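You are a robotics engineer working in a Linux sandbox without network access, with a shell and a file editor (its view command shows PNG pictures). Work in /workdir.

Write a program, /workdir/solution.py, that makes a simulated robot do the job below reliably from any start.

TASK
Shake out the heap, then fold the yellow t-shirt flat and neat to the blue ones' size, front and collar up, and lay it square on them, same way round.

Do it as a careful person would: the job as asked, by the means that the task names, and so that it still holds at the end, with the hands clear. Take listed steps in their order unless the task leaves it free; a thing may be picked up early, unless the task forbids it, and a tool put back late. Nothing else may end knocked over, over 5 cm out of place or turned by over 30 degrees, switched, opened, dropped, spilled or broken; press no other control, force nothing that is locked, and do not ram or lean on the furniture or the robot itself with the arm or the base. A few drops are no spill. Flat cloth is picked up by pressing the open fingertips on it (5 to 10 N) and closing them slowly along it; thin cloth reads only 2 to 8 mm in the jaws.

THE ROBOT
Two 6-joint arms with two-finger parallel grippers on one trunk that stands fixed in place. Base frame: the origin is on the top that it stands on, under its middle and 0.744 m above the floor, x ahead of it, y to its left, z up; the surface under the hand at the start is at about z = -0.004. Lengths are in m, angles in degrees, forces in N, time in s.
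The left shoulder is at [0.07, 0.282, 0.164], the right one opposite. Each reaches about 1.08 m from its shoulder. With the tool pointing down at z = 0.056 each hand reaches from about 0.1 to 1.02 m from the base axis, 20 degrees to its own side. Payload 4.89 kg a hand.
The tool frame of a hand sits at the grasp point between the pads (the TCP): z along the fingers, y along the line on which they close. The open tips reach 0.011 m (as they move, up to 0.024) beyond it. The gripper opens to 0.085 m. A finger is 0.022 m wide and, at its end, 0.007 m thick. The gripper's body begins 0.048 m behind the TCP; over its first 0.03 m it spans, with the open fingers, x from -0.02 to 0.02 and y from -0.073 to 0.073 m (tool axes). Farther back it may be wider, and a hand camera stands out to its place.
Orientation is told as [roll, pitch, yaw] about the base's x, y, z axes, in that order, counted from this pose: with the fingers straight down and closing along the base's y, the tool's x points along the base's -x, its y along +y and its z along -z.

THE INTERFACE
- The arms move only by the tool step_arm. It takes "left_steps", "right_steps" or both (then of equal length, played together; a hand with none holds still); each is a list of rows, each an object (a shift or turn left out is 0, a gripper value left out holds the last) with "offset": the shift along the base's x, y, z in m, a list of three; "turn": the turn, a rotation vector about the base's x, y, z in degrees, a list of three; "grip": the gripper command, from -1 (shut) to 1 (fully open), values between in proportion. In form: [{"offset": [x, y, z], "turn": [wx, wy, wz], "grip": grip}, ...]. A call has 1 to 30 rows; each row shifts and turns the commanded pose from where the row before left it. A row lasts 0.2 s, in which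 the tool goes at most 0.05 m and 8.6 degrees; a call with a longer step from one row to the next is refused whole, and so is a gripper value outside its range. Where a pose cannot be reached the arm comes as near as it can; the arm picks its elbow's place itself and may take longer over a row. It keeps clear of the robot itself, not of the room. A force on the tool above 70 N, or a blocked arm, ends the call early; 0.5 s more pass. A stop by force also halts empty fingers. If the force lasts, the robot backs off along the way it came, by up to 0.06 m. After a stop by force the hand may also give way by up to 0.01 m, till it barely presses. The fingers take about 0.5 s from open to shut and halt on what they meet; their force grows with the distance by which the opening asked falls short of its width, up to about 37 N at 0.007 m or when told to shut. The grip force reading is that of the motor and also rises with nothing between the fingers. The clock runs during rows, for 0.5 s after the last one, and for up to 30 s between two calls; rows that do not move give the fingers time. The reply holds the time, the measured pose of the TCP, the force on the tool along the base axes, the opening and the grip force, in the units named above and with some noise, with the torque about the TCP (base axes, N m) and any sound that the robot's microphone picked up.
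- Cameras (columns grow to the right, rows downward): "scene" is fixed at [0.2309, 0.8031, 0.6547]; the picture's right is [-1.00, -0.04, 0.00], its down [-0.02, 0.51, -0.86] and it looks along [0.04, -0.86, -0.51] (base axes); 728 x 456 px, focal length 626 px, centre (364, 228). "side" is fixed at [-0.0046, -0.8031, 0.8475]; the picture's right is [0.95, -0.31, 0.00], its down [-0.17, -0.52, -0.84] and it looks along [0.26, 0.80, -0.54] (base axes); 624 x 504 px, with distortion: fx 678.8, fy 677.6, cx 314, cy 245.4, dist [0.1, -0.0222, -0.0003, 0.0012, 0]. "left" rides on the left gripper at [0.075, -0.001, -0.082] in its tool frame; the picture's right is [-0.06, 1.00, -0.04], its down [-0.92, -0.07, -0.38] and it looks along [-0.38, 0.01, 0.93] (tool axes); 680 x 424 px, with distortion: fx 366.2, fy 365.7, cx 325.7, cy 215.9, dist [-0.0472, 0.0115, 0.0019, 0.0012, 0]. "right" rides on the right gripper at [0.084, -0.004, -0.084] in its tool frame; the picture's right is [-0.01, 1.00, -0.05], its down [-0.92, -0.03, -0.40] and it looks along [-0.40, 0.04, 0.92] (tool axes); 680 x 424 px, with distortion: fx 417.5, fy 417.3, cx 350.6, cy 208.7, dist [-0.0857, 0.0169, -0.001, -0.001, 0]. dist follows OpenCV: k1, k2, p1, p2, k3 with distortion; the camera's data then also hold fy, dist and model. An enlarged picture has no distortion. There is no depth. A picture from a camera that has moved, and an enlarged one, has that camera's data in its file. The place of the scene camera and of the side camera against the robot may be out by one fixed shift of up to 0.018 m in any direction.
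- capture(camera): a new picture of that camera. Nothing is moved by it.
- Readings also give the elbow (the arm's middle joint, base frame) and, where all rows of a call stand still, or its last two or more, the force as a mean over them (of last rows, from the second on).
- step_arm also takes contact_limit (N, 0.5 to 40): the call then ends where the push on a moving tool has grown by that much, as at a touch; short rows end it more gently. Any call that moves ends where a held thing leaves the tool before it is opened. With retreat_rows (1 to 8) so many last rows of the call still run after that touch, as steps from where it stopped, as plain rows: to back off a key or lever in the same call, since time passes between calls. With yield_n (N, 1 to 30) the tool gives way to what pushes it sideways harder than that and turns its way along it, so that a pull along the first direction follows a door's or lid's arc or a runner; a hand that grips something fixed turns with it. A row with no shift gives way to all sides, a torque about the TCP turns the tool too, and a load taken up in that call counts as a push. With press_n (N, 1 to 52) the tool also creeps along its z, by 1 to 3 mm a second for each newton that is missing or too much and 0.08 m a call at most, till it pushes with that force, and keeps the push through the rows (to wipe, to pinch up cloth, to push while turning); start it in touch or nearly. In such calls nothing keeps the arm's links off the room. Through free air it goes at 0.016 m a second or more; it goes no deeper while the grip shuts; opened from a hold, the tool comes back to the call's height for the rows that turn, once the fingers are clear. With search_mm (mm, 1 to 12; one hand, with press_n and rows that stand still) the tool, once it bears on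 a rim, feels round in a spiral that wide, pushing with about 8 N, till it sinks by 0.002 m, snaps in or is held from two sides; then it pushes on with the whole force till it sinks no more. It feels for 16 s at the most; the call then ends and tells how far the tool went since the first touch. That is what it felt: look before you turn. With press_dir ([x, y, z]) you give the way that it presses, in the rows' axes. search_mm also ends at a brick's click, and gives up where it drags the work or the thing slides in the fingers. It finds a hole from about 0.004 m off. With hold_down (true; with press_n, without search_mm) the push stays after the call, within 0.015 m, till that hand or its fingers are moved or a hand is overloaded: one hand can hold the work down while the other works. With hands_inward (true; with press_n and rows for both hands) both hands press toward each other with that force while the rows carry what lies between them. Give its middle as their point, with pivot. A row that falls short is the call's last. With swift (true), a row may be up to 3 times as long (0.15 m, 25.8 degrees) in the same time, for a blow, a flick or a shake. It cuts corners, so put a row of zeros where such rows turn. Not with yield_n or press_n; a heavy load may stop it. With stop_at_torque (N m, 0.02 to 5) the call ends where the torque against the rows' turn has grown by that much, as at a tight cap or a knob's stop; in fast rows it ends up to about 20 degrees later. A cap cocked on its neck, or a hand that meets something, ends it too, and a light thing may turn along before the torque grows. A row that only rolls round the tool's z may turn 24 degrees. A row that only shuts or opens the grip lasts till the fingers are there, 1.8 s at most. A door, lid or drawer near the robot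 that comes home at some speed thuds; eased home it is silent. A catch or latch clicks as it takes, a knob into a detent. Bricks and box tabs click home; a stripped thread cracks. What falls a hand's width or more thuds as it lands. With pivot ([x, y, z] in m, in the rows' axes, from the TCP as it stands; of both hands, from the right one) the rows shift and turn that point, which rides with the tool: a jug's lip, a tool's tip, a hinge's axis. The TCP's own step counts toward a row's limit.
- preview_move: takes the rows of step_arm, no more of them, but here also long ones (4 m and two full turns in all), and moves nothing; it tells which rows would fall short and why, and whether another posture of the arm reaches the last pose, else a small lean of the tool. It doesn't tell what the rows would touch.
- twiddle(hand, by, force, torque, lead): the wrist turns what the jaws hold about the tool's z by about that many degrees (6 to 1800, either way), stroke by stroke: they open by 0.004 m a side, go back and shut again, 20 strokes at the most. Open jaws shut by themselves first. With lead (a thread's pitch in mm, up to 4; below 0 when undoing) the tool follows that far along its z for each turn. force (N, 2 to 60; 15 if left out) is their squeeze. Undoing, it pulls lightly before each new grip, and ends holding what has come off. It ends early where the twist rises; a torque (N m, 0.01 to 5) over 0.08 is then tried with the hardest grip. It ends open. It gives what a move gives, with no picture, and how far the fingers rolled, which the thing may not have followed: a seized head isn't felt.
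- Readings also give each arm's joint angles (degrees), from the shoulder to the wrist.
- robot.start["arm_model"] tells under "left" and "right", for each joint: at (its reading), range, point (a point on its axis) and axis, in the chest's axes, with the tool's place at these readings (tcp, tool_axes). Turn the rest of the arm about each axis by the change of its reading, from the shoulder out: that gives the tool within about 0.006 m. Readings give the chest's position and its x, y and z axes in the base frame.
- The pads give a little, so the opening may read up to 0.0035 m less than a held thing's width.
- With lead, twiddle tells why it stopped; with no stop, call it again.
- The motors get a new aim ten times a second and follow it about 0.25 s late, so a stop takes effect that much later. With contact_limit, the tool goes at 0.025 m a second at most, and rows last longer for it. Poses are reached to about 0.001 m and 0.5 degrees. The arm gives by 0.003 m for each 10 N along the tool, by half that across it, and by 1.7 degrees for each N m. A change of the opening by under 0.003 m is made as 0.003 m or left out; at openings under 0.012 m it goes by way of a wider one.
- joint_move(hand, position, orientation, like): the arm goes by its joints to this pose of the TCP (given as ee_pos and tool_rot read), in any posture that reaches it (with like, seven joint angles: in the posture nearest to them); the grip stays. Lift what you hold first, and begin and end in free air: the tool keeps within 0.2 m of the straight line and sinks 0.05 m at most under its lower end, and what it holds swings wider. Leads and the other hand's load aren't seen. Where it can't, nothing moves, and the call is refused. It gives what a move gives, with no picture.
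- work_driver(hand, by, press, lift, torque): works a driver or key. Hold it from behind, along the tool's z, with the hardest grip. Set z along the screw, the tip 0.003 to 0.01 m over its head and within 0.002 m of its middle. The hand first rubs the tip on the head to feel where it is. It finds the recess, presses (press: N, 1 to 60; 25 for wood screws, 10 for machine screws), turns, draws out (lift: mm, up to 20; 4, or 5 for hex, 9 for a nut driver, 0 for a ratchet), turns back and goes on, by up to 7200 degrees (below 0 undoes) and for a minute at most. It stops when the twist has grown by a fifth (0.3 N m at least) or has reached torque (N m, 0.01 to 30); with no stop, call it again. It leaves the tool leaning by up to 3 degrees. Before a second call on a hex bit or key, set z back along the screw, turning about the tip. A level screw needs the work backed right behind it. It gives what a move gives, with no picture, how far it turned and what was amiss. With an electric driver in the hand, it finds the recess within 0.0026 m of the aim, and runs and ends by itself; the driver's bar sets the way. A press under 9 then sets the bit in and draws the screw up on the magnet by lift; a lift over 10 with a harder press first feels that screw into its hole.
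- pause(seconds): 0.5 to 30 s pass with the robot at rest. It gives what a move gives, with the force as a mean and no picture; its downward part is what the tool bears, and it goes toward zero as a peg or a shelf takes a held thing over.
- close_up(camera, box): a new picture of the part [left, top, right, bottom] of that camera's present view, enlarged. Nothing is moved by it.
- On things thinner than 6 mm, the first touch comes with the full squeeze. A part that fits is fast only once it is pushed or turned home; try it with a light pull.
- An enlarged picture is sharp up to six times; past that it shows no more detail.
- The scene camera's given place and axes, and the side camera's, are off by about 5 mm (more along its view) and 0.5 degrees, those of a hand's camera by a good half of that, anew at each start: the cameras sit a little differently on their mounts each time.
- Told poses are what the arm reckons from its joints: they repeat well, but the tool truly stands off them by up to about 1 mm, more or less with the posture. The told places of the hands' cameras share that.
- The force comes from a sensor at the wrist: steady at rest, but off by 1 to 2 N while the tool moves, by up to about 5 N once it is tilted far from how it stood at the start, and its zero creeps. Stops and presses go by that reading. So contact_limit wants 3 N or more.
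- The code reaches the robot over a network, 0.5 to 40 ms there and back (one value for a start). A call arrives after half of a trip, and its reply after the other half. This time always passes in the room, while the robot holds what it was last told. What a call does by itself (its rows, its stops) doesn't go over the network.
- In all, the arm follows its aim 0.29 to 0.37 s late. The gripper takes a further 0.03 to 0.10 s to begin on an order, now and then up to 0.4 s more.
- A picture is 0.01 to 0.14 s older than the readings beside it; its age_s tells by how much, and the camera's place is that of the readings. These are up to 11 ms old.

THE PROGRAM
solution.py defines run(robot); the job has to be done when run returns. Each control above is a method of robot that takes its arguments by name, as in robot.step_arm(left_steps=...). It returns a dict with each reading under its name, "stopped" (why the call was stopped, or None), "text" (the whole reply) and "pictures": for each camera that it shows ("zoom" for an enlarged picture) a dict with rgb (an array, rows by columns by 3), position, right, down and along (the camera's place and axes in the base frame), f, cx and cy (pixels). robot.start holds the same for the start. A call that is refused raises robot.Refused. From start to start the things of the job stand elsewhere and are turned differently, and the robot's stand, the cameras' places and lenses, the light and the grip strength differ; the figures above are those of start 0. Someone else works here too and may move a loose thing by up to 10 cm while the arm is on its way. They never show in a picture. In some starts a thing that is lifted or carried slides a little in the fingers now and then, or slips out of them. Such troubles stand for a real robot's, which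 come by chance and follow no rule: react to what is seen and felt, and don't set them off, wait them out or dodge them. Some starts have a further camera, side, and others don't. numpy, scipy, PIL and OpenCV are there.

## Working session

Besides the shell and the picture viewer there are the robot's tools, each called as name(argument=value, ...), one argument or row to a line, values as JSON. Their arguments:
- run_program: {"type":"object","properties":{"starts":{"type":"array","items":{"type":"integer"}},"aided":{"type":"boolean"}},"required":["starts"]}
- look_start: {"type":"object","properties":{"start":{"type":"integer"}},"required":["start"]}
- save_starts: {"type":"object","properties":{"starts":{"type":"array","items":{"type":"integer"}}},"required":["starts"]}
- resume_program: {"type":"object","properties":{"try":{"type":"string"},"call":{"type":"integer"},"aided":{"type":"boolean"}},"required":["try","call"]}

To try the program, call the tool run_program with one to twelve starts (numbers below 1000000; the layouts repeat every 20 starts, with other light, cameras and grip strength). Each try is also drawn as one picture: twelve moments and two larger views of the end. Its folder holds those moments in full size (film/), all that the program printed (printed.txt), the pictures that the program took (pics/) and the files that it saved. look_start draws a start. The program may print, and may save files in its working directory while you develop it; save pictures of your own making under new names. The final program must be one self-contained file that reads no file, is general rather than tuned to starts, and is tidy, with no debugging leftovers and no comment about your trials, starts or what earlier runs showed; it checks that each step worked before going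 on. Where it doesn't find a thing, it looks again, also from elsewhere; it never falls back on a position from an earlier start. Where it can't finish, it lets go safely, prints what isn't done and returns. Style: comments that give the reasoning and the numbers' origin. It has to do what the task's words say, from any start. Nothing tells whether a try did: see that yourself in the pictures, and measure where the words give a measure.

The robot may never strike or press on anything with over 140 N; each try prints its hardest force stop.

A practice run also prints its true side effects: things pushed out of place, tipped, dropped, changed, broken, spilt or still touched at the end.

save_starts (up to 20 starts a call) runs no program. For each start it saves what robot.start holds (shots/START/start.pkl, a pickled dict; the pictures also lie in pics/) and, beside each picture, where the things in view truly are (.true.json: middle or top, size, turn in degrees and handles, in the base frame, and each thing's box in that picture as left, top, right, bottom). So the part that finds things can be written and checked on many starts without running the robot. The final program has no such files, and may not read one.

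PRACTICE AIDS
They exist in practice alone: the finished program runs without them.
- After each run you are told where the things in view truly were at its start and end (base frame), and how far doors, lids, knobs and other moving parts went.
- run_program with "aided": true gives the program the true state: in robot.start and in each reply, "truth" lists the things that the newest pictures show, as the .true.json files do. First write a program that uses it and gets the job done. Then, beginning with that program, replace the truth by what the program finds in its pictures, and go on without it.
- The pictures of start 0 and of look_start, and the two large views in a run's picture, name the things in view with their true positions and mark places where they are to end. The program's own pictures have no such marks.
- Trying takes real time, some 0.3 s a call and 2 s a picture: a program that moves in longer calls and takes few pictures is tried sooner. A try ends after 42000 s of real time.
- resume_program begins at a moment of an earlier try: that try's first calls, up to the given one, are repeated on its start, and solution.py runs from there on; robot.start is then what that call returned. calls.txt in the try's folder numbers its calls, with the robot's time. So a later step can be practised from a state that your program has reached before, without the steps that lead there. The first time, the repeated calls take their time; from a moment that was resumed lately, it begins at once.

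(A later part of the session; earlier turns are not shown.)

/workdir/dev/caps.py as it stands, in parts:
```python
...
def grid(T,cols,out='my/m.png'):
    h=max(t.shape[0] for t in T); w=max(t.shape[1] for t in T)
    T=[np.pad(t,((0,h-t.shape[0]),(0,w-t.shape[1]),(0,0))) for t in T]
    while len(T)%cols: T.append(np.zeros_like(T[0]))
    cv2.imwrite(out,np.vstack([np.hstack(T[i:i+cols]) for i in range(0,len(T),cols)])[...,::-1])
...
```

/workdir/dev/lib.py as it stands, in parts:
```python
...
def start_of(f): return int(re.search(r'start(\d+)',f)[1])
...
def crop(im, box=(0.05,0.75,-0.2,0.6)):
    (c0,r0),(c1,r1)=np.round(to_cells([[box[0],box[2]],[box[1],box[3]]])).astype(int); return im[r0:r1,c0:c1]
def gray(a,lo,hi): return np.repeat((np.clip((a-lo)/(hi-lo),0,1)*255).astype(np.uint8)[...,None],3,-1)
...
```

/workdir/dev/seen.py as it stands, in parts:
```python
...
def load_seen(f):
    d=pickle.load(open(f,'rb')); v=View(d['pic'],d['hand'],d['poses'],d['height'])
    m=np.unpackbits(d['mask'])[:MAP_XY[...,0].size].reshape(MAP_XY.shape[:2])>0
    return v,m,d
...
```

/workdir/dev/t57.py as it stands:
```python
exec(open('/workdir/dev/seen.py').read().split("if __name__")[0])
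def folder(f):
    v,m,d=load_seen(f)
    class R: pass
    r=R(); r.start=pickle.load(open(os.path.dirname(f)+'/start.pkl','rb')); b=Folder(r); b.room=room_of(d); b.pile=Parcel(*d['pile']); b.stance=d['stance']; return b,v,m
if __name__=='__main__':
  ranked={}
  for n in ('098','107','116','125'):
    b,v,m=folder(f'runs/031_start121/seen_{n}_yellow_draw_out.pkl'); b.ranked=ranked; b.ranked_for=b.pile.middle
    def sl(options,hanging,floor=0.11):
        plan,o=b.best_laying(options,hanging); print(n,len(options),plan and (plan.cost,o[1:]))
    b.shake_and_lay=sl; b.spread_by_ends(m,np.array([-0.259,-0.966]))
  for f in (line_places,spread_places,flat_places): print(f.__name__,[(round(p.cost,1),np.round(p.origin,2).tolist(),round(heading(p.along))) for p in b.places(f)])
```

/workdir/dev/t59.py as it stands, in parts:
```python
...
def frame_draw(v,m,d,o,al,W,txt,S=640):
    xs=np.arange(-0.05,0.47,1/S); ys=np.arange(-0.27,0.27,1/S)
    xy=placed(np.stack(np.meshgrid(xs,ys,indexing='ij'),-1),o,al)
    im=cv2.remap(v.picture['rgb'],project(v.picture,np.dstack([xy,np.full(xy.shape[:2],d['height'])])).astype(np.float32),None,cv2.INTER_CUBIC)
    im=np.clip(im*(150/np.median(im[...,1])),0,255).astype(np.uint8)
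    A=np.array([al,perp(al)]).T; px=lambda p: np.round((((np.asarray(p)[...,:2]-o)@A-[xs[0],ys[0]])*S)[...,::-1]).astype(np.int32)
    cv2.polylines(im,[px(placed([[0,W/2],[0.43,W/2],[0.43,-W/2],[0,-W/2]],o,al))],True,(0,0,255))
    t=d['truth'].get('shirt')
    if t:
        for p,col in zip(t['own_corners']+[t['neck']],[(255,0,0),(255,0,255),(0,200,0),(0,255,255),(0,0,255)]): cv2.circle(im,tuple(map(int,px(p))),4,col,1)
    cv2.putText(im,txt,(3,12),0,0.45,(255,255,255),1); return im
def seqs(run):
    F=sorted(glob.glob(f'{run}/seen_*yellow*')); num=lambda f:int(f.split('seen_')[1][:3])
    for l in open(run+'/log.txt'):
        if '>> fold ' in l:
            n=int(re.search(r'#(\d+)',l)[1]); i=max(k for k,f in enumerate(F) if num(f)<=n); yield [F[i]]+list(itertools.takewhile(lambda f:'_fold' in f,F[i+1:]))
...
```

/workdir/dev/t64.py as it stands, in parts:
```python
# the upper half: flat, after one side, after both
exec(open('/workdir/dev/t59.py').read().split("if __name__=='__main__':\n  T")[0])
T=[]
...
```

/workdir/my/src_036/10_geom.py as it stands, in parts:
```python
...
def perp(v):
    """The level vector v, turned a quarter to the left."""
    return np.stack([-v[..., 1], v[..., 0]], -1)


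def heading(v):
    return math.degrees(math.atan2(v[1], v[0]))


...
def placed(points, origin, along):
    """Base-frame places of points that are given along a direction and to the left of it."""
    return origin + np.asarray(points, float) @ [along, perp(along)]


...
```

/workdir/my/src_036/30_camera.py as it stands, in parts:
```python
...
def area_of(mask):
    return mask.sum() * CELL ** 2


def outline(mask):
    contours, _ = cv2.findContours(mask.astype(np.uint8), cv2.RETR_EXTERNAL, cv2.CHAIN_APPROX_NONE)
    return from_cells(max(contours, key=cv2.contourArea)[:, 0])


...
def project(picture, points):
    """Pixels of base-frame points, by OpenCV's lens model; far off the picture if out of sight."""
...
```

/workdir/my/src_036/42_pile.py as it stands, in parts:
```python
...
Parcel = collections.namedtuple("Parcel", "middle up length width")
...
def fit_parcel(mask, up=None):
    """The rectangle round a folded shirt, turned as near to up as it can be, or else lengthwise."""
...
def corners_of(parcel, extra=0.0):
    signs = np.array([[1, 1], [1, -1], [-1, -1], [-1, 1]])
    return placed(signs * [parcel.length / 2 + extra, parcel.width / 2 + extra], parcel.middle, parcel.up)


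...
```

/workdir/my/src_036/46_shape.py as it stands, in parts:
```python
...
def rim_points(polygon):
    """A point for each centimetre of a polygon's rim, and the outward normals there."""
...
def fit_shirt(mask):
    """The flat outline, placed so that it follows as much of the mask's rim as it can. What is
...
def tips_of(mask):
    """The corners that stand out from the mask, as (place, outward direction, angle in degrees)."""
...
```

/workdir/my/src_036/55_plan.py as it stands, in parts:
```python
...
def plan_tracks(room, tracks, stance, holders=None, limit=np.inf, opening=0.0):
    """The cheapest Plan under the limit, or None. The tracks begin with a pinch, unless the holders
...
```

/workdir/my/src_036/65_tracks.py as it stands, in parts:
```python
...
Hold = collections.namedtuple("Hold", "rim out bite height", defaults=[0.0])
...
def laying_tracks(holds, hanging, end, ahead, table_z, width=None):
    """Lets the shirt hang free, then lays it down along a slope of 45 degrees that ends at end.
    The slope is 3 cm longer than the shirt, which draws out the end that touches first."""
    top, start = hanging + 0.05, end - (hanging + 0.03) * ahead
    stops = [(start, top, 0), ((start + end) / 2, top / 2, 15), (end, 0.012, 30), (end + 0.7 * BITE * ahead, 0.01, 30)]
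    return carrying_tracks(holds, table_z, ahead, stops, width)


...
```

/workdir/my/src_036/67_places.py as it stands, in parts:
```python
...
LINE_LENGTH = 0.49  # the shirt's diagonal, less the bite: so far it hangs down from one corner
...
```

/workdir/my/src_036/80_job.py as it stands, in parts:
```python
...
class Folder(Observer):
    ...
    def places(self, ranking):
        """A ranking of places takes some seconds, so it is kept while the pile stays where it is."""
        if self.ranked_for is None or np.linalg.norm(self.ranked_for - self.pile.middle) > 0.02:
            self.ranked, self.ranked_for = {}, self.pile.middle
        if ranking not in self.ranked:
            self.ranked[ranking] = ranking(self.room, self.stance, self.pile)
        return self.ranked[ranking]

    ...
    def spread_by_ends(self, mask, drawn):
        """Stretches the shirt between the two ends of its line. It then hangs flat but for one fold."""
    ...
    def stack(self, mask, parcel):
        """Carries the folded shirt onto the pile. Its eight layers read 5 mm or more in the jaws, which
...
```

View /workdir/my/m.png

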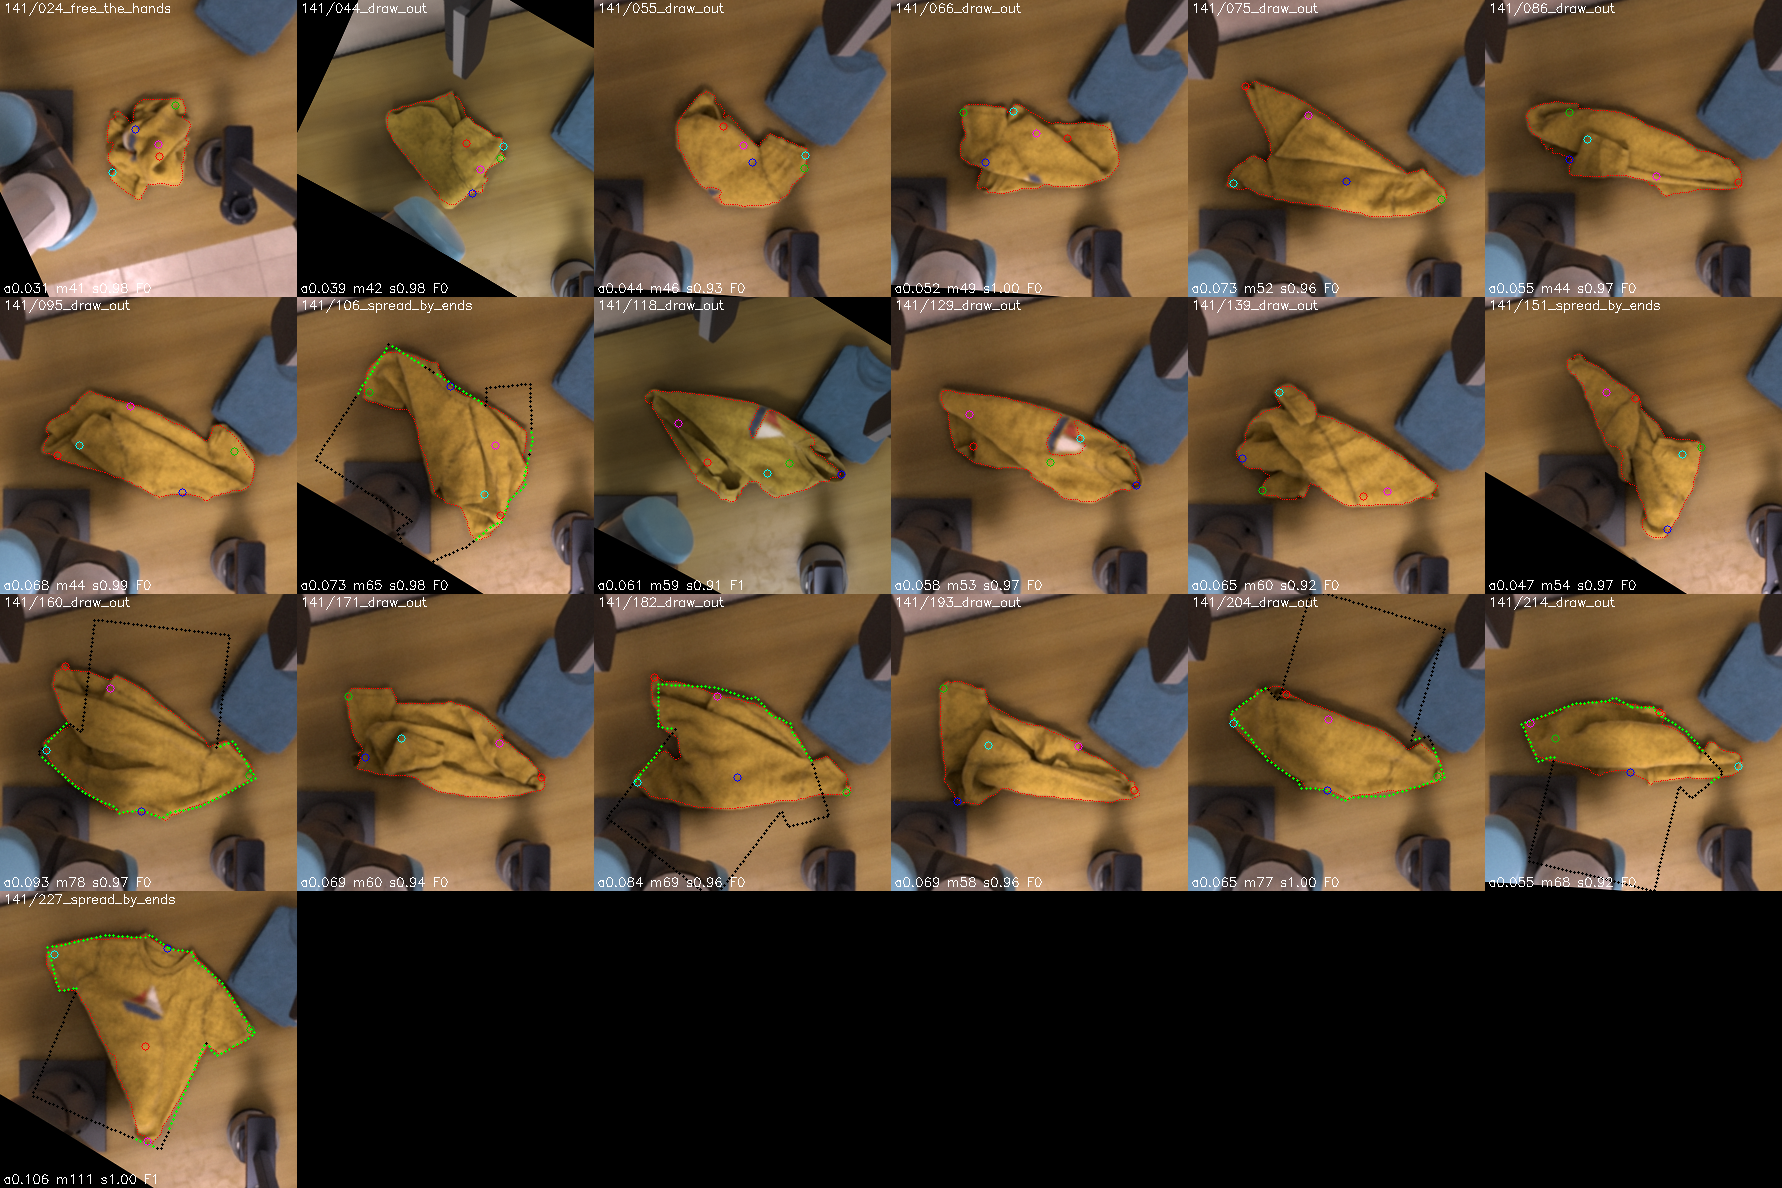

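```bash
cd /workdir && cat > dev/t66.py <<'EOF'
exec(open('/workdir/dev/t57.py').read().split("if __name__=='__main__':\n  ranked")[0])
ranked={}
for n in ('075','086','129','171','193','204'):
    b,v,m=folder(f'runs/036_start141/seen_{n}_yellow_draw_out.pkl'); b.ranked=ranked; b.ranked_for=b.pile.middle
    def sl(options,hanging,floor=0.11):
        print(n,len(options))
        for o in sorted(options,key=lambda o:o[0])[:6]:
            tr=laying_tracks(o[1],hanging,*o[2:],b.room.table_z)
            c=lambda p: p and round(float(p.cost),1)
            print('  ',round(o[0],1),o[2],round(heading(o[3])),'turn',round(tr[0,-1,3]-tr[0,0,3]),[c(plan_tracks(b.room,np.concatenate([tr[:,:k],tr[:,k-1:k]],1),b.stance)) for k in range(3,10)])
    b.shake_and_lay=sl; b.spread_by_ends(m,np.array([-0.259,-0.966]))
for f in (line_places,spread_places,flat_places): print(f.__name__,[(round(float(p.cost),1),np.round(p.origin,2).tolist(),round(heading(p.along))) for p in b.places(f)][:30])
print(b.room.wall_normal,b.room.wall_distance,b.room.left_edge,b.pile)
im=gray(b.room.space,0,0.2); grid([crop(im,(-0.2,0.8,-0.7,0.7))[::-1,::-1].copy()],1)
EOF
python3 dev/t66.py
```

```text
075 84
   22.4 [0.141 0.288] 164 turn 14 [0.0, 0.8, None, None, None, None, None]
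   22.4 [0.142 0.278] 166 turn 16 [0.0, 0.8, None, None, None, None, None]
   23.8 [0.135 0.305] 164 turn 14 [0.0, 0.8, None, None, None, None, None]
   23.8 [0.13  0.304] 161 turn 11 [0.0, 0.4, None, None, None, None, None]
   24.2 [0.137 0.271] 171 turn 21 [0.0, 0.4, 7.3, None, None, None, None]
   24.4 [0.146 0.296] 167 turn 17 [0.0, 0.8, None, None, None, None, None]
086 84
   22.3 [0.141 0.288] 164 turn 3 [0.4, 0.4, 1.2, None, None, None, None]
   22.3 [0.142 0.278] 166 turn 5 [0.4, 0.4, 1.2, None, None, None, None]
   23.7 [0.135 0.305] 164 turn 3 [0.4, 0.4, 1.2, None, None, None, None]
   23.8 [0.13  0.304] 161 turn 0 [0.4, 0.4, 1.2, None, None, None, None]
   24.1 [0.137 0.271] 171 turn 10 [0.4, 0.4, 1.2, None, None, None, None]
   24.3 [0.146 0.296] 167 turn 6 [0.4, 0.4, 1.9, None, None, None, None]
129 84
   22.3 [0.141 0.288] 164 turn 9 [0.0, 0.0, 2.9, None, None, None, None]
   22.4 [0.142 0.278] 166 turn 11 [0.0, 0.0, 2.9, None, None, None, None]
   23.7 [0.135 0.305] 164 turn 9 [0.0, 0.0, 2.9, None, None, None, None]
   23.8 [0.13  0.304] 161 turn 6 [0.0, 0.0, 1.8, None, None, None, None]
   24.1 [0.137 0.271] 171 turn 16 [0.0, 0.0, 1.4, None, None, None, None]
   24.3 [0.146 0.296] 167 turn 12 [0.0, 0.0, 5.1, None, None, None, None]
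171 84
   22.4 [0.141 0.288] 164 turn 11 [0.0, 0.0, 2.9, None, None, None, None]
   22.4 [0.142 0.278] 166 turn 13 [0.0, 0.0, 1.8, None, None, None, None]
   23.8 [0.135 0.305] 164 turn 11 [0.0, 0.0, 1.8, None, None, None, None]
   23.8 [0.13  0.304] 161 turn 8 [0.0, 0.0, 1.8, None, None, None, None]
   24.1 [0.137 0.271] 171 turn 18 [0.0, 0.0, 0.8, None, None, None, None]
   24.4 [0.146 0.296] 167 turn 14 [0.0, 0.0, 4.0, None, None, None, None]
193 84
   22.4 [0.141 0.288] 164 turn 15 [0.0, 0.4, 11.3, None, None, None, None]
   22.4 [0.142 0.278] 166 turn 17 [0.0, 0.4, 9.1, None, None, None, None]
   23.8 [0.135 0.305] 164 turn 15 [0.0, 0.4, 11.3, None, None, None, None]
   23.8 [0.13  0.304] 161 turn 12 [0.0, 0.0, 7.3, None, None, None, None]
   24.2 [0.137 0.271] 171 turn 22 [0.0, 0.0, 4.0, None, None, None, None]
   24.4 [0.14 0.29] 162 turn 13 [0.0, 0.4, 11.3, None, None, None, None]
204 84
   22.3 [0.141 0.288] 164 turn 0 [0.4, 0.4, 1.2, None, None, None, None]
   22.3 [0.142 0.278] 166 turn 2 [0.4, 0.4, 1.2, None, None, None, None]
   23.7 [0.135 0.305] 164 turn 0 [0.4, 0.4, 1.2, None, None, None, None]
   23.8 [0.13  0.304] 161 turn -3 [0.4, 0.4, 0.8, None, None, None, None]
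   24.1 [0.137 0.271] 171 turn 7 [0.4, 0.4, 0.8, None, None, None, None]
   24.3 [0.146 0.296] 167 turn 3 [0.4, 0.4, 1.2, None, None, None, None]
line_places [(0.6, [0.18, -0.0], -120), (0.7, [0.42, 0.46], 60), (1.2, [0.14, -0.04], -120), (1.3, [0.2, -0.03], -105), (1.5, [0.38, 0.38], 60), (1.7, [0.54, -0.0], -60), (2.1, [0.32, 0.49], 75), (2.6, [0.48, 0.05], -75), (3.2, [0.48, 0.01], -75), (3.5, [0.16, -0.11], -105), (4.1, [0.28, 0.41], 75), (4.2, [0.3, 0.42], 120), (4.4, [0.36, 0.49], 105), (4.8, [0.4, 0.49], 105), (6.6, [0.47, 0.34], 45), (9.8, [0.5, 0.04], -60), (10.0, [0.42, 0.54], 90), (10.1, [0.26, 0.46], 120), (11.5, [0.42, 0.04], -90), (11.9, [0.13, -0.0], -135), (13.6, [0.59, -0.04], -45), (14.1, [0.55, -0.04], -45), (29.1, [0.43, 0.42], 45), (33.9, [0.46, 0.54], 90), (37.8, [0.09, -0.04], -135), (39.9, [0.5, 0.11], -15), (45.1, [0.14, -0.24], -90), (45.9, [0.55, 0.01], -30)]
spread_places [(24.3, [0.14, 0.29], 164), (24.3, [0.14, 0.28], 166), (25.7, [0.14, 0.3], 164), (25.8, [0.13, 0.3], 161), (26.0, [0.14, 0.27], 171), (26.3, [0.15, 0.3], 167), (26.3, [0.14, 0.29], 162), (27.8, [0.13, 0.28], 165), (29.2, [0.13, 0.3], 159), (29.4, [0.14, 0.3], 159), (29.6, [0.16, 0.29], 165), (29.8, [0.15, 0.26], 167), (30.4, [0.14, 0.25], 174), (32.1, [0.19, 0.36], 121), (32.4, [0.17, 0.34], 121), (32.6, [0.13, 0.31], 167), (35.0, [0.16, 0.31], 165), (35.3, [0.56, 0.29], 15), (35.6, [0.19, 0.34], 118), (36.0, [0.12, 0.26], 169), (36.5, [0.19, 0.34], 120), (38.5, [0.16, 0.27], 162), (39.9, [0.14, 0.24], 168), (40.4, [0.12, 0.31], 169), (43.2, [0.17, 0.37], 118), (43.2, [0.16, 0.35], 154), (43.7, [0.16, 0.34], 151), (44.0, [0.22, 0.35], 116), (44.7, [0.22, 0.35], 115), (47.0, [0.16, 0.31], 171)]
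flat_places [(36.5, [0.02, 0.05], 32), (36.5, [0.03, 0.05], 32), (36.7, [0.03, 0.06], 26), (36.8, [0.03, 0.05], 27), (36.9, [0.03, 0.06], 27), (37.0, [0.03, 0.05], 27), (37.2, [0.03, 0.05], 28), (37.3, [0.02, 0.05], 27), (37.6, [0.03, 0.05], 25), (37.8, [0.02, 0.03], 30), (37.8, [0.03, 0.04], 29), (37.9, [0.02, 0.04], 27), (38.2, [0.01, 0.06], 27), (38.2, [0.01, 0.04], 25), (38.7, [0.02, 0.06], 32), (39.2, [0.01, 0.04], 28), (39.3, [0.02, 0.07], 32), (39.4, [0.04, 0.04], 33), (39.5, [0.04, 0.06], 32), (39.5, [0.04, 0.04], 31), (39.5, [0.0, 0.07], 27), (39.8, [0.04, 0.04], 32), (40.1, [0.01, 0.07], 28), (40.2, [0.04, 0.03], 29), (40.6, [0.02, 0.07], 33), (40.6, [0.03, 0.07], 20), (41.4, [0.04, 0.06], 33), (41.5, [0.04, 0.03], 30), (41.7, [0.03, 0.07], 28), (41.7, [0.01, 0.05], 34)]
[0.972 0.233] 0.615 0.4943886447356698 Parcel(middle=array([ 0.363, -0.076]), up=array([ 0.829, -0.559]), length=np.float64(0.20583399160900137), width=np.float64(0.1711251938126058))
```

View /workdir/my/m.png

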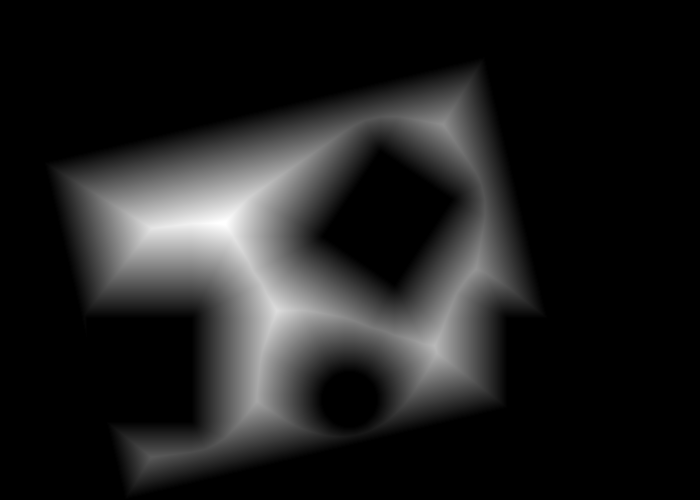

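```bash
cd /workdir && cat > dev/t67.py <<'EOF'
exec(open('/workdir/dev/t57.py').read().split("if __name__=='__main__':\n  ranked")[0])
b,v,m=folder('runs/036_start141/seen_024_yellow_free_the_hands.pkl')
P=b.places(line_places)[:3]; c=lambda p: p and (round(float(p.cost),1),p.hands[0][0])
pts,ns=rim_points(outline(m))
for rim,out,a in tips_of(m)+[(p,n,0) for p,n in zip(pts[::5],ns[::5])]:
    print(rim,round(heading(out)),round(a))
    for pl in P[:2 if a else 1]:
        tr=laying_tracks([Hold(rim,out,0.04)],LINE_LENGTH,pl.origin,pl.along,b.room.table_z)
        print('    ',[c(plan_tracks(b.room,np.concatenate([tr[:,:k],tr[:,k-1:k]],1),b.stance)) for k in range(3,10)])
EOF
python3 dev/t67.py; grep -n -B12 -A6 'Failed' runs/036_start144/log.txt | cut -c1-250 | head -80; grep -n -B3 'pinch False' runs/036_start148/log.txt | cut -c1-220
```

```text
[-0.083  0.172] -158 103
     [(17.9, 'l'), None, None, None, None, None, None]
     [(17.9, 'l'), None, None, None, None, None, None]
[-0.05   0.088] -143 116
     [None, None, None, None, None, None, None]
     [None, None, None, None, None, None, None]
[0.082 0.061] -85 135
     [(9.2, 'l'), None, None, None, None, None, None]
     [(9.2, 'l'), None, None, None, None, None, None]
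[0.142 0.086] -32 119
     [(1.4, 'l'), None, None, None, None, None, None]
     [(1.4, 'l'), None, None, None, None, None, None]
[0.13 0.18] 45 143
     [(1.6, 'l'), None, None, None, None, None, None]
     [(1.6, 'l'), None, None, None, None, None, None]
[0.113 0.225] 18 104
     [(10.3, 'l'), None, None, None, None, None, None]
     [(10.3, 'l'), None, None, None, None, None, None]
[0.004 0.247] 92 144
     [None, None, None, None, None, None, None]
     [None, None, None, None, None, None, None]
[-0.042  0.236] 114 134
     [None, None, None, None, None, None, None]
     [None, None, None, None, None, None, None]
[-0.082  0.172] -147 0
     [(8.9, 'l'), None, None, None, None, None, None]
[-0.05   0.144] -174 0
     [(3.1, 'l'), None, None, None, None, None, None]
[-0.052  0.097] -174 0
     [None, None, None, None, None, None, None]
[-0.014  0.082] -88 0
     [None, None, None, None, None, None, None]
[0.033 0.073] -112 0
     [None, None, None, None, None, None, None]
[0.073 0.065] -113 0
     [None, None, None, None, None, None, None]
[0.109 0.075] -109 0
     [(2.0, 'r'), None, None, None, None, None, None]
[0.142 0.096] 0 0
     [(1.8, 'l'), None, None, None, None, None, None]
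[0.14  0.144] 0 0
     [(1.6, 'l'), None, None, None, None, None, None]
[0.123 0.186] 63 0
     [(1.1, 'l'), None, None, None, None, None, None]
[0.095 0.202] -44 0
     [(9.9, 'l'), None, None, None, None, None, None]
[0.098 0.23 ] 65 0
     [(29.6, 'l'), None, None, None, None, None, None]
[0.058 0.248] 90 0
     [None, None, None, None, None, None, None]
[0.023 0.241] 58 0
     [(36.0, 'l'), None, None, None, None, None, None]
[-0.017  0.231] 79 0
     [None, None, None, None, None, None, None]
[-0.054  0.221] 140 0
     [None, None, None, None, None, None, None]
[-0.082  0.185] 157 0
     [None, None, None, None, None, None, None]
141-[ 1361  215.2 #94]   8r swift=True l:[0.3388,0.1489,0.614] F[-1.0,1.5,0.4] o84.8 r:[0.3207,-0.2703,0.2509] F[-0.6,0.5,-0.5] o40.5
142-[ 1362  215.2 #95]   cap left fold [[0.308, 0.365, -0.006], [0.435, 0.278, 0.007], [0.198, 0.006, 0.008], [0.12, 0.074, 0.017]] [0.19, -0.065, -0.006] 0.63 0.021
143-[ 1365  220.1 #96]   18r swift=True l:[0.1136,0.1231,0.0689] F[-0.8,1.1,1.3] o48.0 r:[0.3147,0.3511,0.0701] F[-1.1,0.3,0.0] o48.4
144-[ 1373  221.3 #97]   3r l:[0.1046,0.1177,0.0229] F[-0.1,0.6,7.4] o48.4 r:[0.307,0.3498,0.0219] F[-1.3,0.6,2.5] o48.4
145-[ 1394  222.9 #98]   5r l:[0.1223,0.1054,0.0226] F[-0.8,2.3,4.1] o2.4 r:[0.3255,0.3372,0.0206] F[-1.6,0.6,-0.3] o2.0
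146-[ 1394  222.9 #98] == pinch True cpu 0.0
147-[ 1438  226.1 #99]   8r swift=True l:[0.2486,0.0085,0.0391] F[-0.6,0.5,1.3] o2.4 r:[0.411,0.2639,0.029] F[-2.4,1.3,0.5] o2.0
148-[ 1457  227.7 #100]   4r l:[0.2723,-0.0082,0.0952] F[-0.9,0.2,-0.3] o40.5 r:[0.4397,0.2339,0.0803] F[-2.4,1.1,-0.4] o40.0
149-[ 1485  231.4 #101]   15r swift=True l:[0.2044,0.0503,0.0839] F[0.2,-0.6,0.2] o22.4 r:[0.3202,-0.2696,0.2499] F[-0.4,0.2,-0.5] o40.0
150-[ 1506  233.8 #102]   9r l:[0.3016,-0.017,0.1051] F[-0.1,-0.5,-0.2] o22.4 r:[0.3204,-0.2692,0.2502] F[-0.5,0.4,-0.3] o40.0
151-[ 1511  235.7 #103]   6r swift=True l:[0.3126,0.0556,0.4542] F[-0.9,-0.3,-0.2] o85.3 r:[0.3205,-0.2692,0.2502] F[-0.5,0.4,-0.3] o40.0
152-[ 1512  235.7 #104]   cap left fold [[0.447, 0.248, 0.016], [0.44, 0.271, 0.003], [0.241, -0.023, 0.008], [0.274, -0.019, 0.002]] [0.213, -0.079, -0.006] 0.39 0.032
153:[ 1512  235.7 #104] !! folded_square Failed('the folded shirt measures 0.429 by 0.141 m, not 0.427 by 0.171 m')
154-[ 1513  237.3 #105]   2r swift=True l:[0.4245,0.1459,0.3817] F[-1.2,0.8,0.5] o85.3 r:[0.3206,-0.269,0.2503] F[-0.3,0.4,-0.3] o40.0
155-[ 1514  237.3 #106]   cap left fold [[0.447, 0.248, 0.016], [0.44, 0.271, 0.003], [0.241, -0.023, 0.008], [0.274, -0.019, 0.002]] [0.213, -0.079, -0.006] 0.39 0.032
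156:[ 1514  237.3 #106] !! folded_square Failed('the folded shirt measures 0.426 by 0.141 m, not 0.427 by 0.171 m')
157:[ 1514  237.3 #106] !! fold Failed('the folded shirt measures 0.426 by 0.141 m, not 0.427 by 0.171 m')
158-[ 1514  237.3 #106] >> free_the_hands
159-[ 1514  237.3 #106] == free_the_hands [0.0, 0.0] cpu 0.0
160-[ 1515  239.0 #107]   2r swift=True l:[0.3392,0.0663,0.4542] F[-0.6,-0.7,0.0] o85.3 r:[0.3203,-0.2693,0.2503] F[-0.3,0.4,-0.2] o40.0
161-[ 1516  239.0 #108]   cap left free_the_hands [[0.447, 0.248, 0.016], [0.44, 0.271, 0.003], [0.241, -0.023, 0.008], [0.274, -0.019, 0.002]] [0.213, -0.079, -0.006] 0.39 0.032
162-[ 1516  239.0 #108] >> draw_out [0.0, 0.0] 0.04
163-[ 1517  239.0 #108] == best_laying [[0.335, ['left'], '<(11, 2, 6)>'], [[[[0.25, -0.115], [-0.124, -0.992], 0.04, 0.0]], [0.443, -0.147], [0.259, -0.966]]] cpu 0.0
--
201-[ 1913  295.1 #136]   10r swift=True l:[0.4229,0.3674,0.0304] F[-1.0,0.2,1.2] o2.0 r:[0.5451,-0.1122,0.0277] F[-1.0,0.9,0.0] o2.8
202-[ 1923  296.7 #137]   4r l:[0.4474,0.3783,0.0792] F[0.0,1.2,0.5] o22.0 r:[0.5642,-0.1065,0.0767] F[-0.5,0.3,-1.1] o21.6
203-[ 1923  296.7 #137] == spread_by_ends [0.966, 0.259] cpu 0.9
204-[ 1925  299.8 #138]   10r swift=True l:[0.3257,0.123,0.6936] F[-0.2,0.9,0.4] o85.3 r:[0.4929,-0.1697,0.2504] F[-0.2,0.1,-0.5] o21.6
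205-[ 1925  299.8 #139]   cap left spread_by_ends [[0.551, -0.119, 0.009], [0.343, 0.033, 0.0], [0.373, 0.36, -0.001], [0.232, -0.007, 0.003]] [0.292, 0.244, -0.006] 0.6 0.015
206-[ 1926  299.8 #139] == ready_to_fold False cpu 0.0
207-[ 1926  299.8 #139] >> lay_flat [[0.289, 0.243], [0.825, -0.564], 1.004, '<(168,)>', '<(168,)>'] False True
208-[ 1928  299.8 #139] == best_laying [[19.485, ['right', 'left'], '<(11, 2, 6)>'], [[[[0.376, 0.363], [-0.557, 0.831], 0.028, 0.0], [[0.242, 0.111], [-0.976, 0.218], 0.028, 0.0]], [0.228, -0.016], [-0.534, -0.846]]] cpu 1.6
209-[ 1931  305.7 #140]   15r swift=True l:[0.2295,0.1149,0.0698] F[0.0,-0.6,0.7] o48.4 r:[0.3786,0.3591,0.0648] F[-0.1,0.5,-0.2] o47.6
210-[ 1936  307.0 #141]   3r l:[0.2392,0.112,0.0219] F[0.0,-0.2,0.6] o48.4 r:[0.3789,0.3599,0.0179] F[-1.1,-0.5,4.8] o48.0
211-[ 1944  307.8 #142]   1r l:[0.2389,0.1121,0.0215] F[-1.1,0.7,5.7] o48.4 r:[0.3788,0.36,0.0179] F[-1.2,-0.6,4.9] o48.0
212-[ 1955  309.0 #143]   5r l:[0.2484,0.1105,0.0181] F[-0.1,-0.3,1.1] o2.0 r:[0.3852,0.3512,0.0211] F[-0.5,-0.8,1.6] o2.8 stops so far: 1, the hardest at 76 N stopped in row 4 (left hand): the force on the tool passed its limit at 76 N (the readings
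213:[ 1955  309.0 #143] !! pinch Failed('stopped in row 4 (left hand): the force on the tool passed its limit at 76 N (the readings are from after the stop); the commanded pose is now the measured one')
214:[ 1955  309.0 #143] !! lay_flat Failed('stopped in row 4 (left hand): the force on the tool passed its limit at 76 N (the readings are from after the stop); the commanded pose is now the measured one')
215-[ 1955  309.0 #143] >> free_the_hands
216-[ 1965  309.9 #144]   1r l:[0.2488,0.1109,0.0186] F[-0.5,-0.5,0.7] o2.0 r:[0.3852,0.3517,0.0211] F[-0.7,-1.1,2.4] o2.8 stops so far: 1, the hardest at 76 N
217-[ 1972  310.9 #145]   1r l:[0.2486,0.111,0.0194] F[0.1,0.0,3.5] o44.8 r:[0.3851,0.3522,0.0202] F[-0.7,0.5,-0.1] o44.4 stops so far: 1, the hardest at 76 N
218-[ 1976  312.0 #146]   2r l:[0.2358,0.1138,0.0867] F[-0.2,-0.5,-0.6] o44.4 r:[0.3848,0.3519,0.0905] F[-0.5,0.5,-1.1] o44.4 stops so far: 1, the hardest at 76 N
219-[ 1976  312.0 #146] == free_the_hands [0.0, 0.0] cpu 0.0
220-[ 1979  316.9 #147]   19r swift=True l:[0.4279,0.1008,0.3751] F[-1.7,0.6,0.5] o85.3 r:[0.1963,-0.0439,0.2492] F[-0.8,-0.1,-0.1] o44.4 stops so far: 1, the hardest at 76 N
--
307-[ 2600  453.7 #209]   cap right stage [[0.364, -0.205, 0.042], [0.392, -0.297, 0.034], [0.36, -0.294, 0.057], [0.304, -0.31, 0.04]] [0.388, -0.295, 0.048] 0.23 0.069
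308-[ 2620  455.6 #210]   5r l:[0.2391,-0.3423,0.1128] F[-1.9,3.1,0.9] o60.1 r:[0.173,-0.2293,0.122] F[0.1,0.0,-0.8] o60.3 stops so far: 1, the hardest at 76 N
309-[ 2621  455.6 #211]   cap right stage [[0.367, -0.203, 0.041], [0.396, -0.298, 0.033], [0.365, -0.294, 0.056], [0.308, -0.309, 0.04]] [0.392, -0.295, 0.046] 0.25 0.072
310-[ 2624  459.8 #212]   17r swift=True l:[0.1972,0.0469,0.2473] F[0.1,-0.3,0.6] o60.1 r:[0.2204,-0.3404,0.1096] F[-0.8,1.0,-0.7] o22.4 stops so far: 1, the hardest at 76 N
311-[ 2656  466.6 #213]   30r l:[0.1968,0.0467,0.2472] F[-0.2,-0.4,0.6] o60.1 r:[0.2923,-0.2589,0.1041] F[-0.3,0.8,-0.6] o22.4 stops so far: 1, the hardest at 76 N
312-[ 2670  469.3 #214]   10r l:[0.1969,0.0467,0.2472] F[0.1,-0.4,0.5] o60.1 r:[0.3039,-0.3112,0.1544] F[-0.2,0.1,-0.6] o22.4 stops so far: 1, the hardest at 76 N
313-[ 2670  469.3 #214] == stack None cpu 0.5
314-[ 2670  470.6 #215]   3r swift=True l:[0.1969,0.0468,0.2472] F[0.0,-0.4,0.5] o60.1 r:[0.3239,-0.2683,0.3781] F[-1.9,0.9,-1.3] o85.3 stops so far: 1, the hardest at 76 N
315-[ 2671  470.6 #216]   cap right stack [[0.367, -0.203, 0.041], [0.396, -0.298, 0.033], [0.365, -0.293, 0.055], [0.308, -0.31, 0.039]] [0.392, -0.294, 0.046] 0.25 0.07
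316-[ 2671  470.6 #216] == crease_area 0.0 cpu 0.0
317-[ 2671  470.6 #216] == folded_square [[0.29, -0.285], [0.972, 0.233], 0.204, 0.185] cpu 0.0
318-[ 2671  470.6 #216] == find_collar [0.396, -0.303] cpu 0.0
319:[ 2671  470.6 #216] !! check_on_pile Failed("the collar isn't in the middle")
320-[ 2672  472.0 #217]   2r swift=True l:[0.3172,0.1163,0.2472] F[-0.5,0.3,0.4] o60.1 r:[0.2506,-0.1855,0.3888] F[-0.3,0.7,-0.6] o85.3 stops so far: 1, the hardest at 76 N
321-[ 2673  472.0 #218]   cap right stack [[0.367, -0.203, 0.041], [0.396, -0.298, 0.033], [0.365, -0.293, 0.055], [0.308, -0.31, 0.039]] [0.392, -0.294, 0.046] 0.25 0.07
322:[ 2673  472.0 #218] !! folded_square Failed("the folded shirt isn't square")
323:[ 2673  472.0 #218] !! check_on_pile Failed("the folded shirt isn't square")
324-[ 2674  473.9 #219]   5r swift=True l:[0.4065,0.2229,0.2473] F[-0.4,-0.4,0.6] o60.1 r:[0.2617,-0.1446,0.184] F[1.1,-0.2,-0.3] o85.3 stops so far: 1, the hardest at 76 N
325-[ 2675  473.9 #220]   cap right obl [[0.367, -0.203, 0.041], [0.396, -0.298, 0.033], [0.365, -0.293, 0.055], [0.308, -0.31, 0.039]] [0.392, -0.294, 0.046] 0.25 0.07
326-[ 2677  476.8 #221]   11r swift=True l:[0.4066,0.2227,0.2471] F[-0.2,-0.5,0.7] o60.1 r:[0.3098,-0.4038,0.1841] F[-1.4,1.1,-0.3] o85.3 stops so far: 1, the hardest at 76 N
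327-[ 2677  476.8 #222]   cap right obl [[0.367, -0.203, 0.041], [0.396, -0.298, 0.033], [0.365, -0.293, 0.055], [0.308, -0.31, 0.039]] [0.392, -0.294, 0.046] 0.25 0.07
328-[ 2677  476.8 #222] END
126-[ 1275  200.9 #88]   5r l:[0.1129,0.152,0.0201] F[-0.7,-0.6,0.7] o4.0 r:[0.095,-0.1011,0.0201] F[-0.1,0.6,0.1] o0.0
127-[ 1287  202.4 #89]   4r l:[0.0924,0.1452,0.0189] F[0.2,-0.3,0.8] o48.4 r:[0.0745,-0.1079,0.0224] F[-0.2,0.1,-0.6] o48.0
128-[ 1292  203.5 #90]   2r l:[0.0932,0.1405,0.0645] F[-0.2,-0.2,0.1] o48.4 r:[0.0814,-0.1114,0.0706] F[-1.4,0.1,0.3] o48.0
129:[ 1292  203.5 #90] == pinch False cpu 0.1
--
148-[ 1466  239.1 #107]   5r l:[0.16,0.1714,0.0212] F[-0.1,0.4,0.3] o2.0 r:[0.2876,0.2161,0.02] F[-1.1,1.0,3.7] o2.9
149-[ 1481  240.5 #108]   4r l:[0.1548,0.1907,0.0236] F[0.1,-0.1,0.5] o43.2 r:[0.2805,0.2398,0.0216] F[-0.8,0.0,0.4] o52.8
150-[ 1487  241.6 #109]   2r l:[0.147,0.1829,0.0676] F[-0.2,0.1,0.4] o43.2 r:[0.2842,0.2457,0.0706] F[-0.6,-0.1,0.5] o52.8
151:[ 1487  241.6 #109] == pinch False cpu 0.1
--
157-[ 1523  254.4 #115]   5r l:[0.1581,0.1677,0.0214] F[-0.1,-0.1,0.7] o2.0 r:[0.2838,0.2148,0.0206] F[-0.9,0.4,3.0] o3.2
158-[ 1538  255.8 #116]   4r l:[0.153,0.1847,0.024] F[0.0,-0.4,0.2] o40.0 r:[0.2785,0.2339,0.0223] F[-1.0,-0.5,0.5] o43.2
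159-[ 1542  256.8 #117]   1r l:[0.1445,0.1774,0.068] F[0.1,0.1,0.1] o40.0 r:[0.2821,0.2408,0.0698] F[-0.7,0.3,0.8] o43.2
160:[ 1542  256.8 #117] == pinch False cpu 0.3
```

```bash
cd /workdir && cat > dev/t68.py <<'EOF'
# strip, parcel and the end, each in its own frame (the end mirrored so that the sides match)
exec(open('/workdir/dev/t59.py').read().split("if __name__=='__main__':\n  T")[0])
def tile(f,o,up,box,xr,txt,mirror=False,S=900):
    v,m,d=load_seen(f); xs=np.arange(xr[1],xr[0],-1/S); ys=np.arange(0.125,-0.125,-1/S)*(-1 if mirror else 1)
    xy=placed(np.stack(np.meshgrid(xs,ys,indexing='ij'),-1),o,up)
    im=cv2.remap(v.picture['rgb'],project(v.picture,np.dstack([xy,np.full(xy.shape[:2],d['height'])])).astype(np.float32),None,cv2.INTER_CUBIC)
    im=np.clip(im*(150/np.median(im[...,1])),0,255).astype(np.uint8); A=np.array([up,perp(up)]).T
    px=lambda p: np.round((((np.asarray(p)[...,:2]-o)@A-[xs[0],ys[0]])/[xs[1]-xs[0],ys[1]-ys[0]])[...,::-1]).astype(np.int32)
    cv2.polylines(im,[px(corners_of(box))],True,(0,0,255)); t=d['truth'].get('shirt')
    if t:
        for p,col in zip(t['own_corners']+[t['neck']],[(255,0,0),(255,0,255),(0,200,0),(0,255,255),(0,0,255)]): cv2.circle(im,tuple(map(int,px(p))),4,col,1)
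    cv2.putText(im,txt,(3,12),0,0.45,(255,255,255),1); return im
T=[]
for run in sys.argv[1:]:
    F=sorted(glob.glob(f'{run}/seen_*yellow*'))
    for S in seqs(run):
        A=[(f,area_of(load_seen(f)[1])) for f in S]; st=[f for f,a in A if 0.055<a<0.088][-1:]; pa=[f for f,a in A if a<0.055][-1:]
        nxt=[f for f in itertools.takewhile(lambda f:'_stack' in f,F[F.index(S[-1])+1:]) if pickle.load(open(f,'rb'))['height']>0.03]
        if not(st and pa and nxt): continue
        s=fit_shirt(load_seen(S[0])[1]); P=Parcel(*load_seen(nxt[0])[2]['pile']); p=fit_parcel(load_seen(pa[0])[1],-s.down)
        T.append(np.hstack([tile(st[0],p.middle,p.up,p,(-0.14,0.14),str(start_of(run))),tile(pa[0],p.middle,p.up,p,(-0.14,0.14),''),tile(nxt[0],P.middle,P.up,P,(-0.14,0.14),'',True)]))
grid(T,2)
EOF
python3 dev/t68.py runs/036_*
```

```text
(no output)
```

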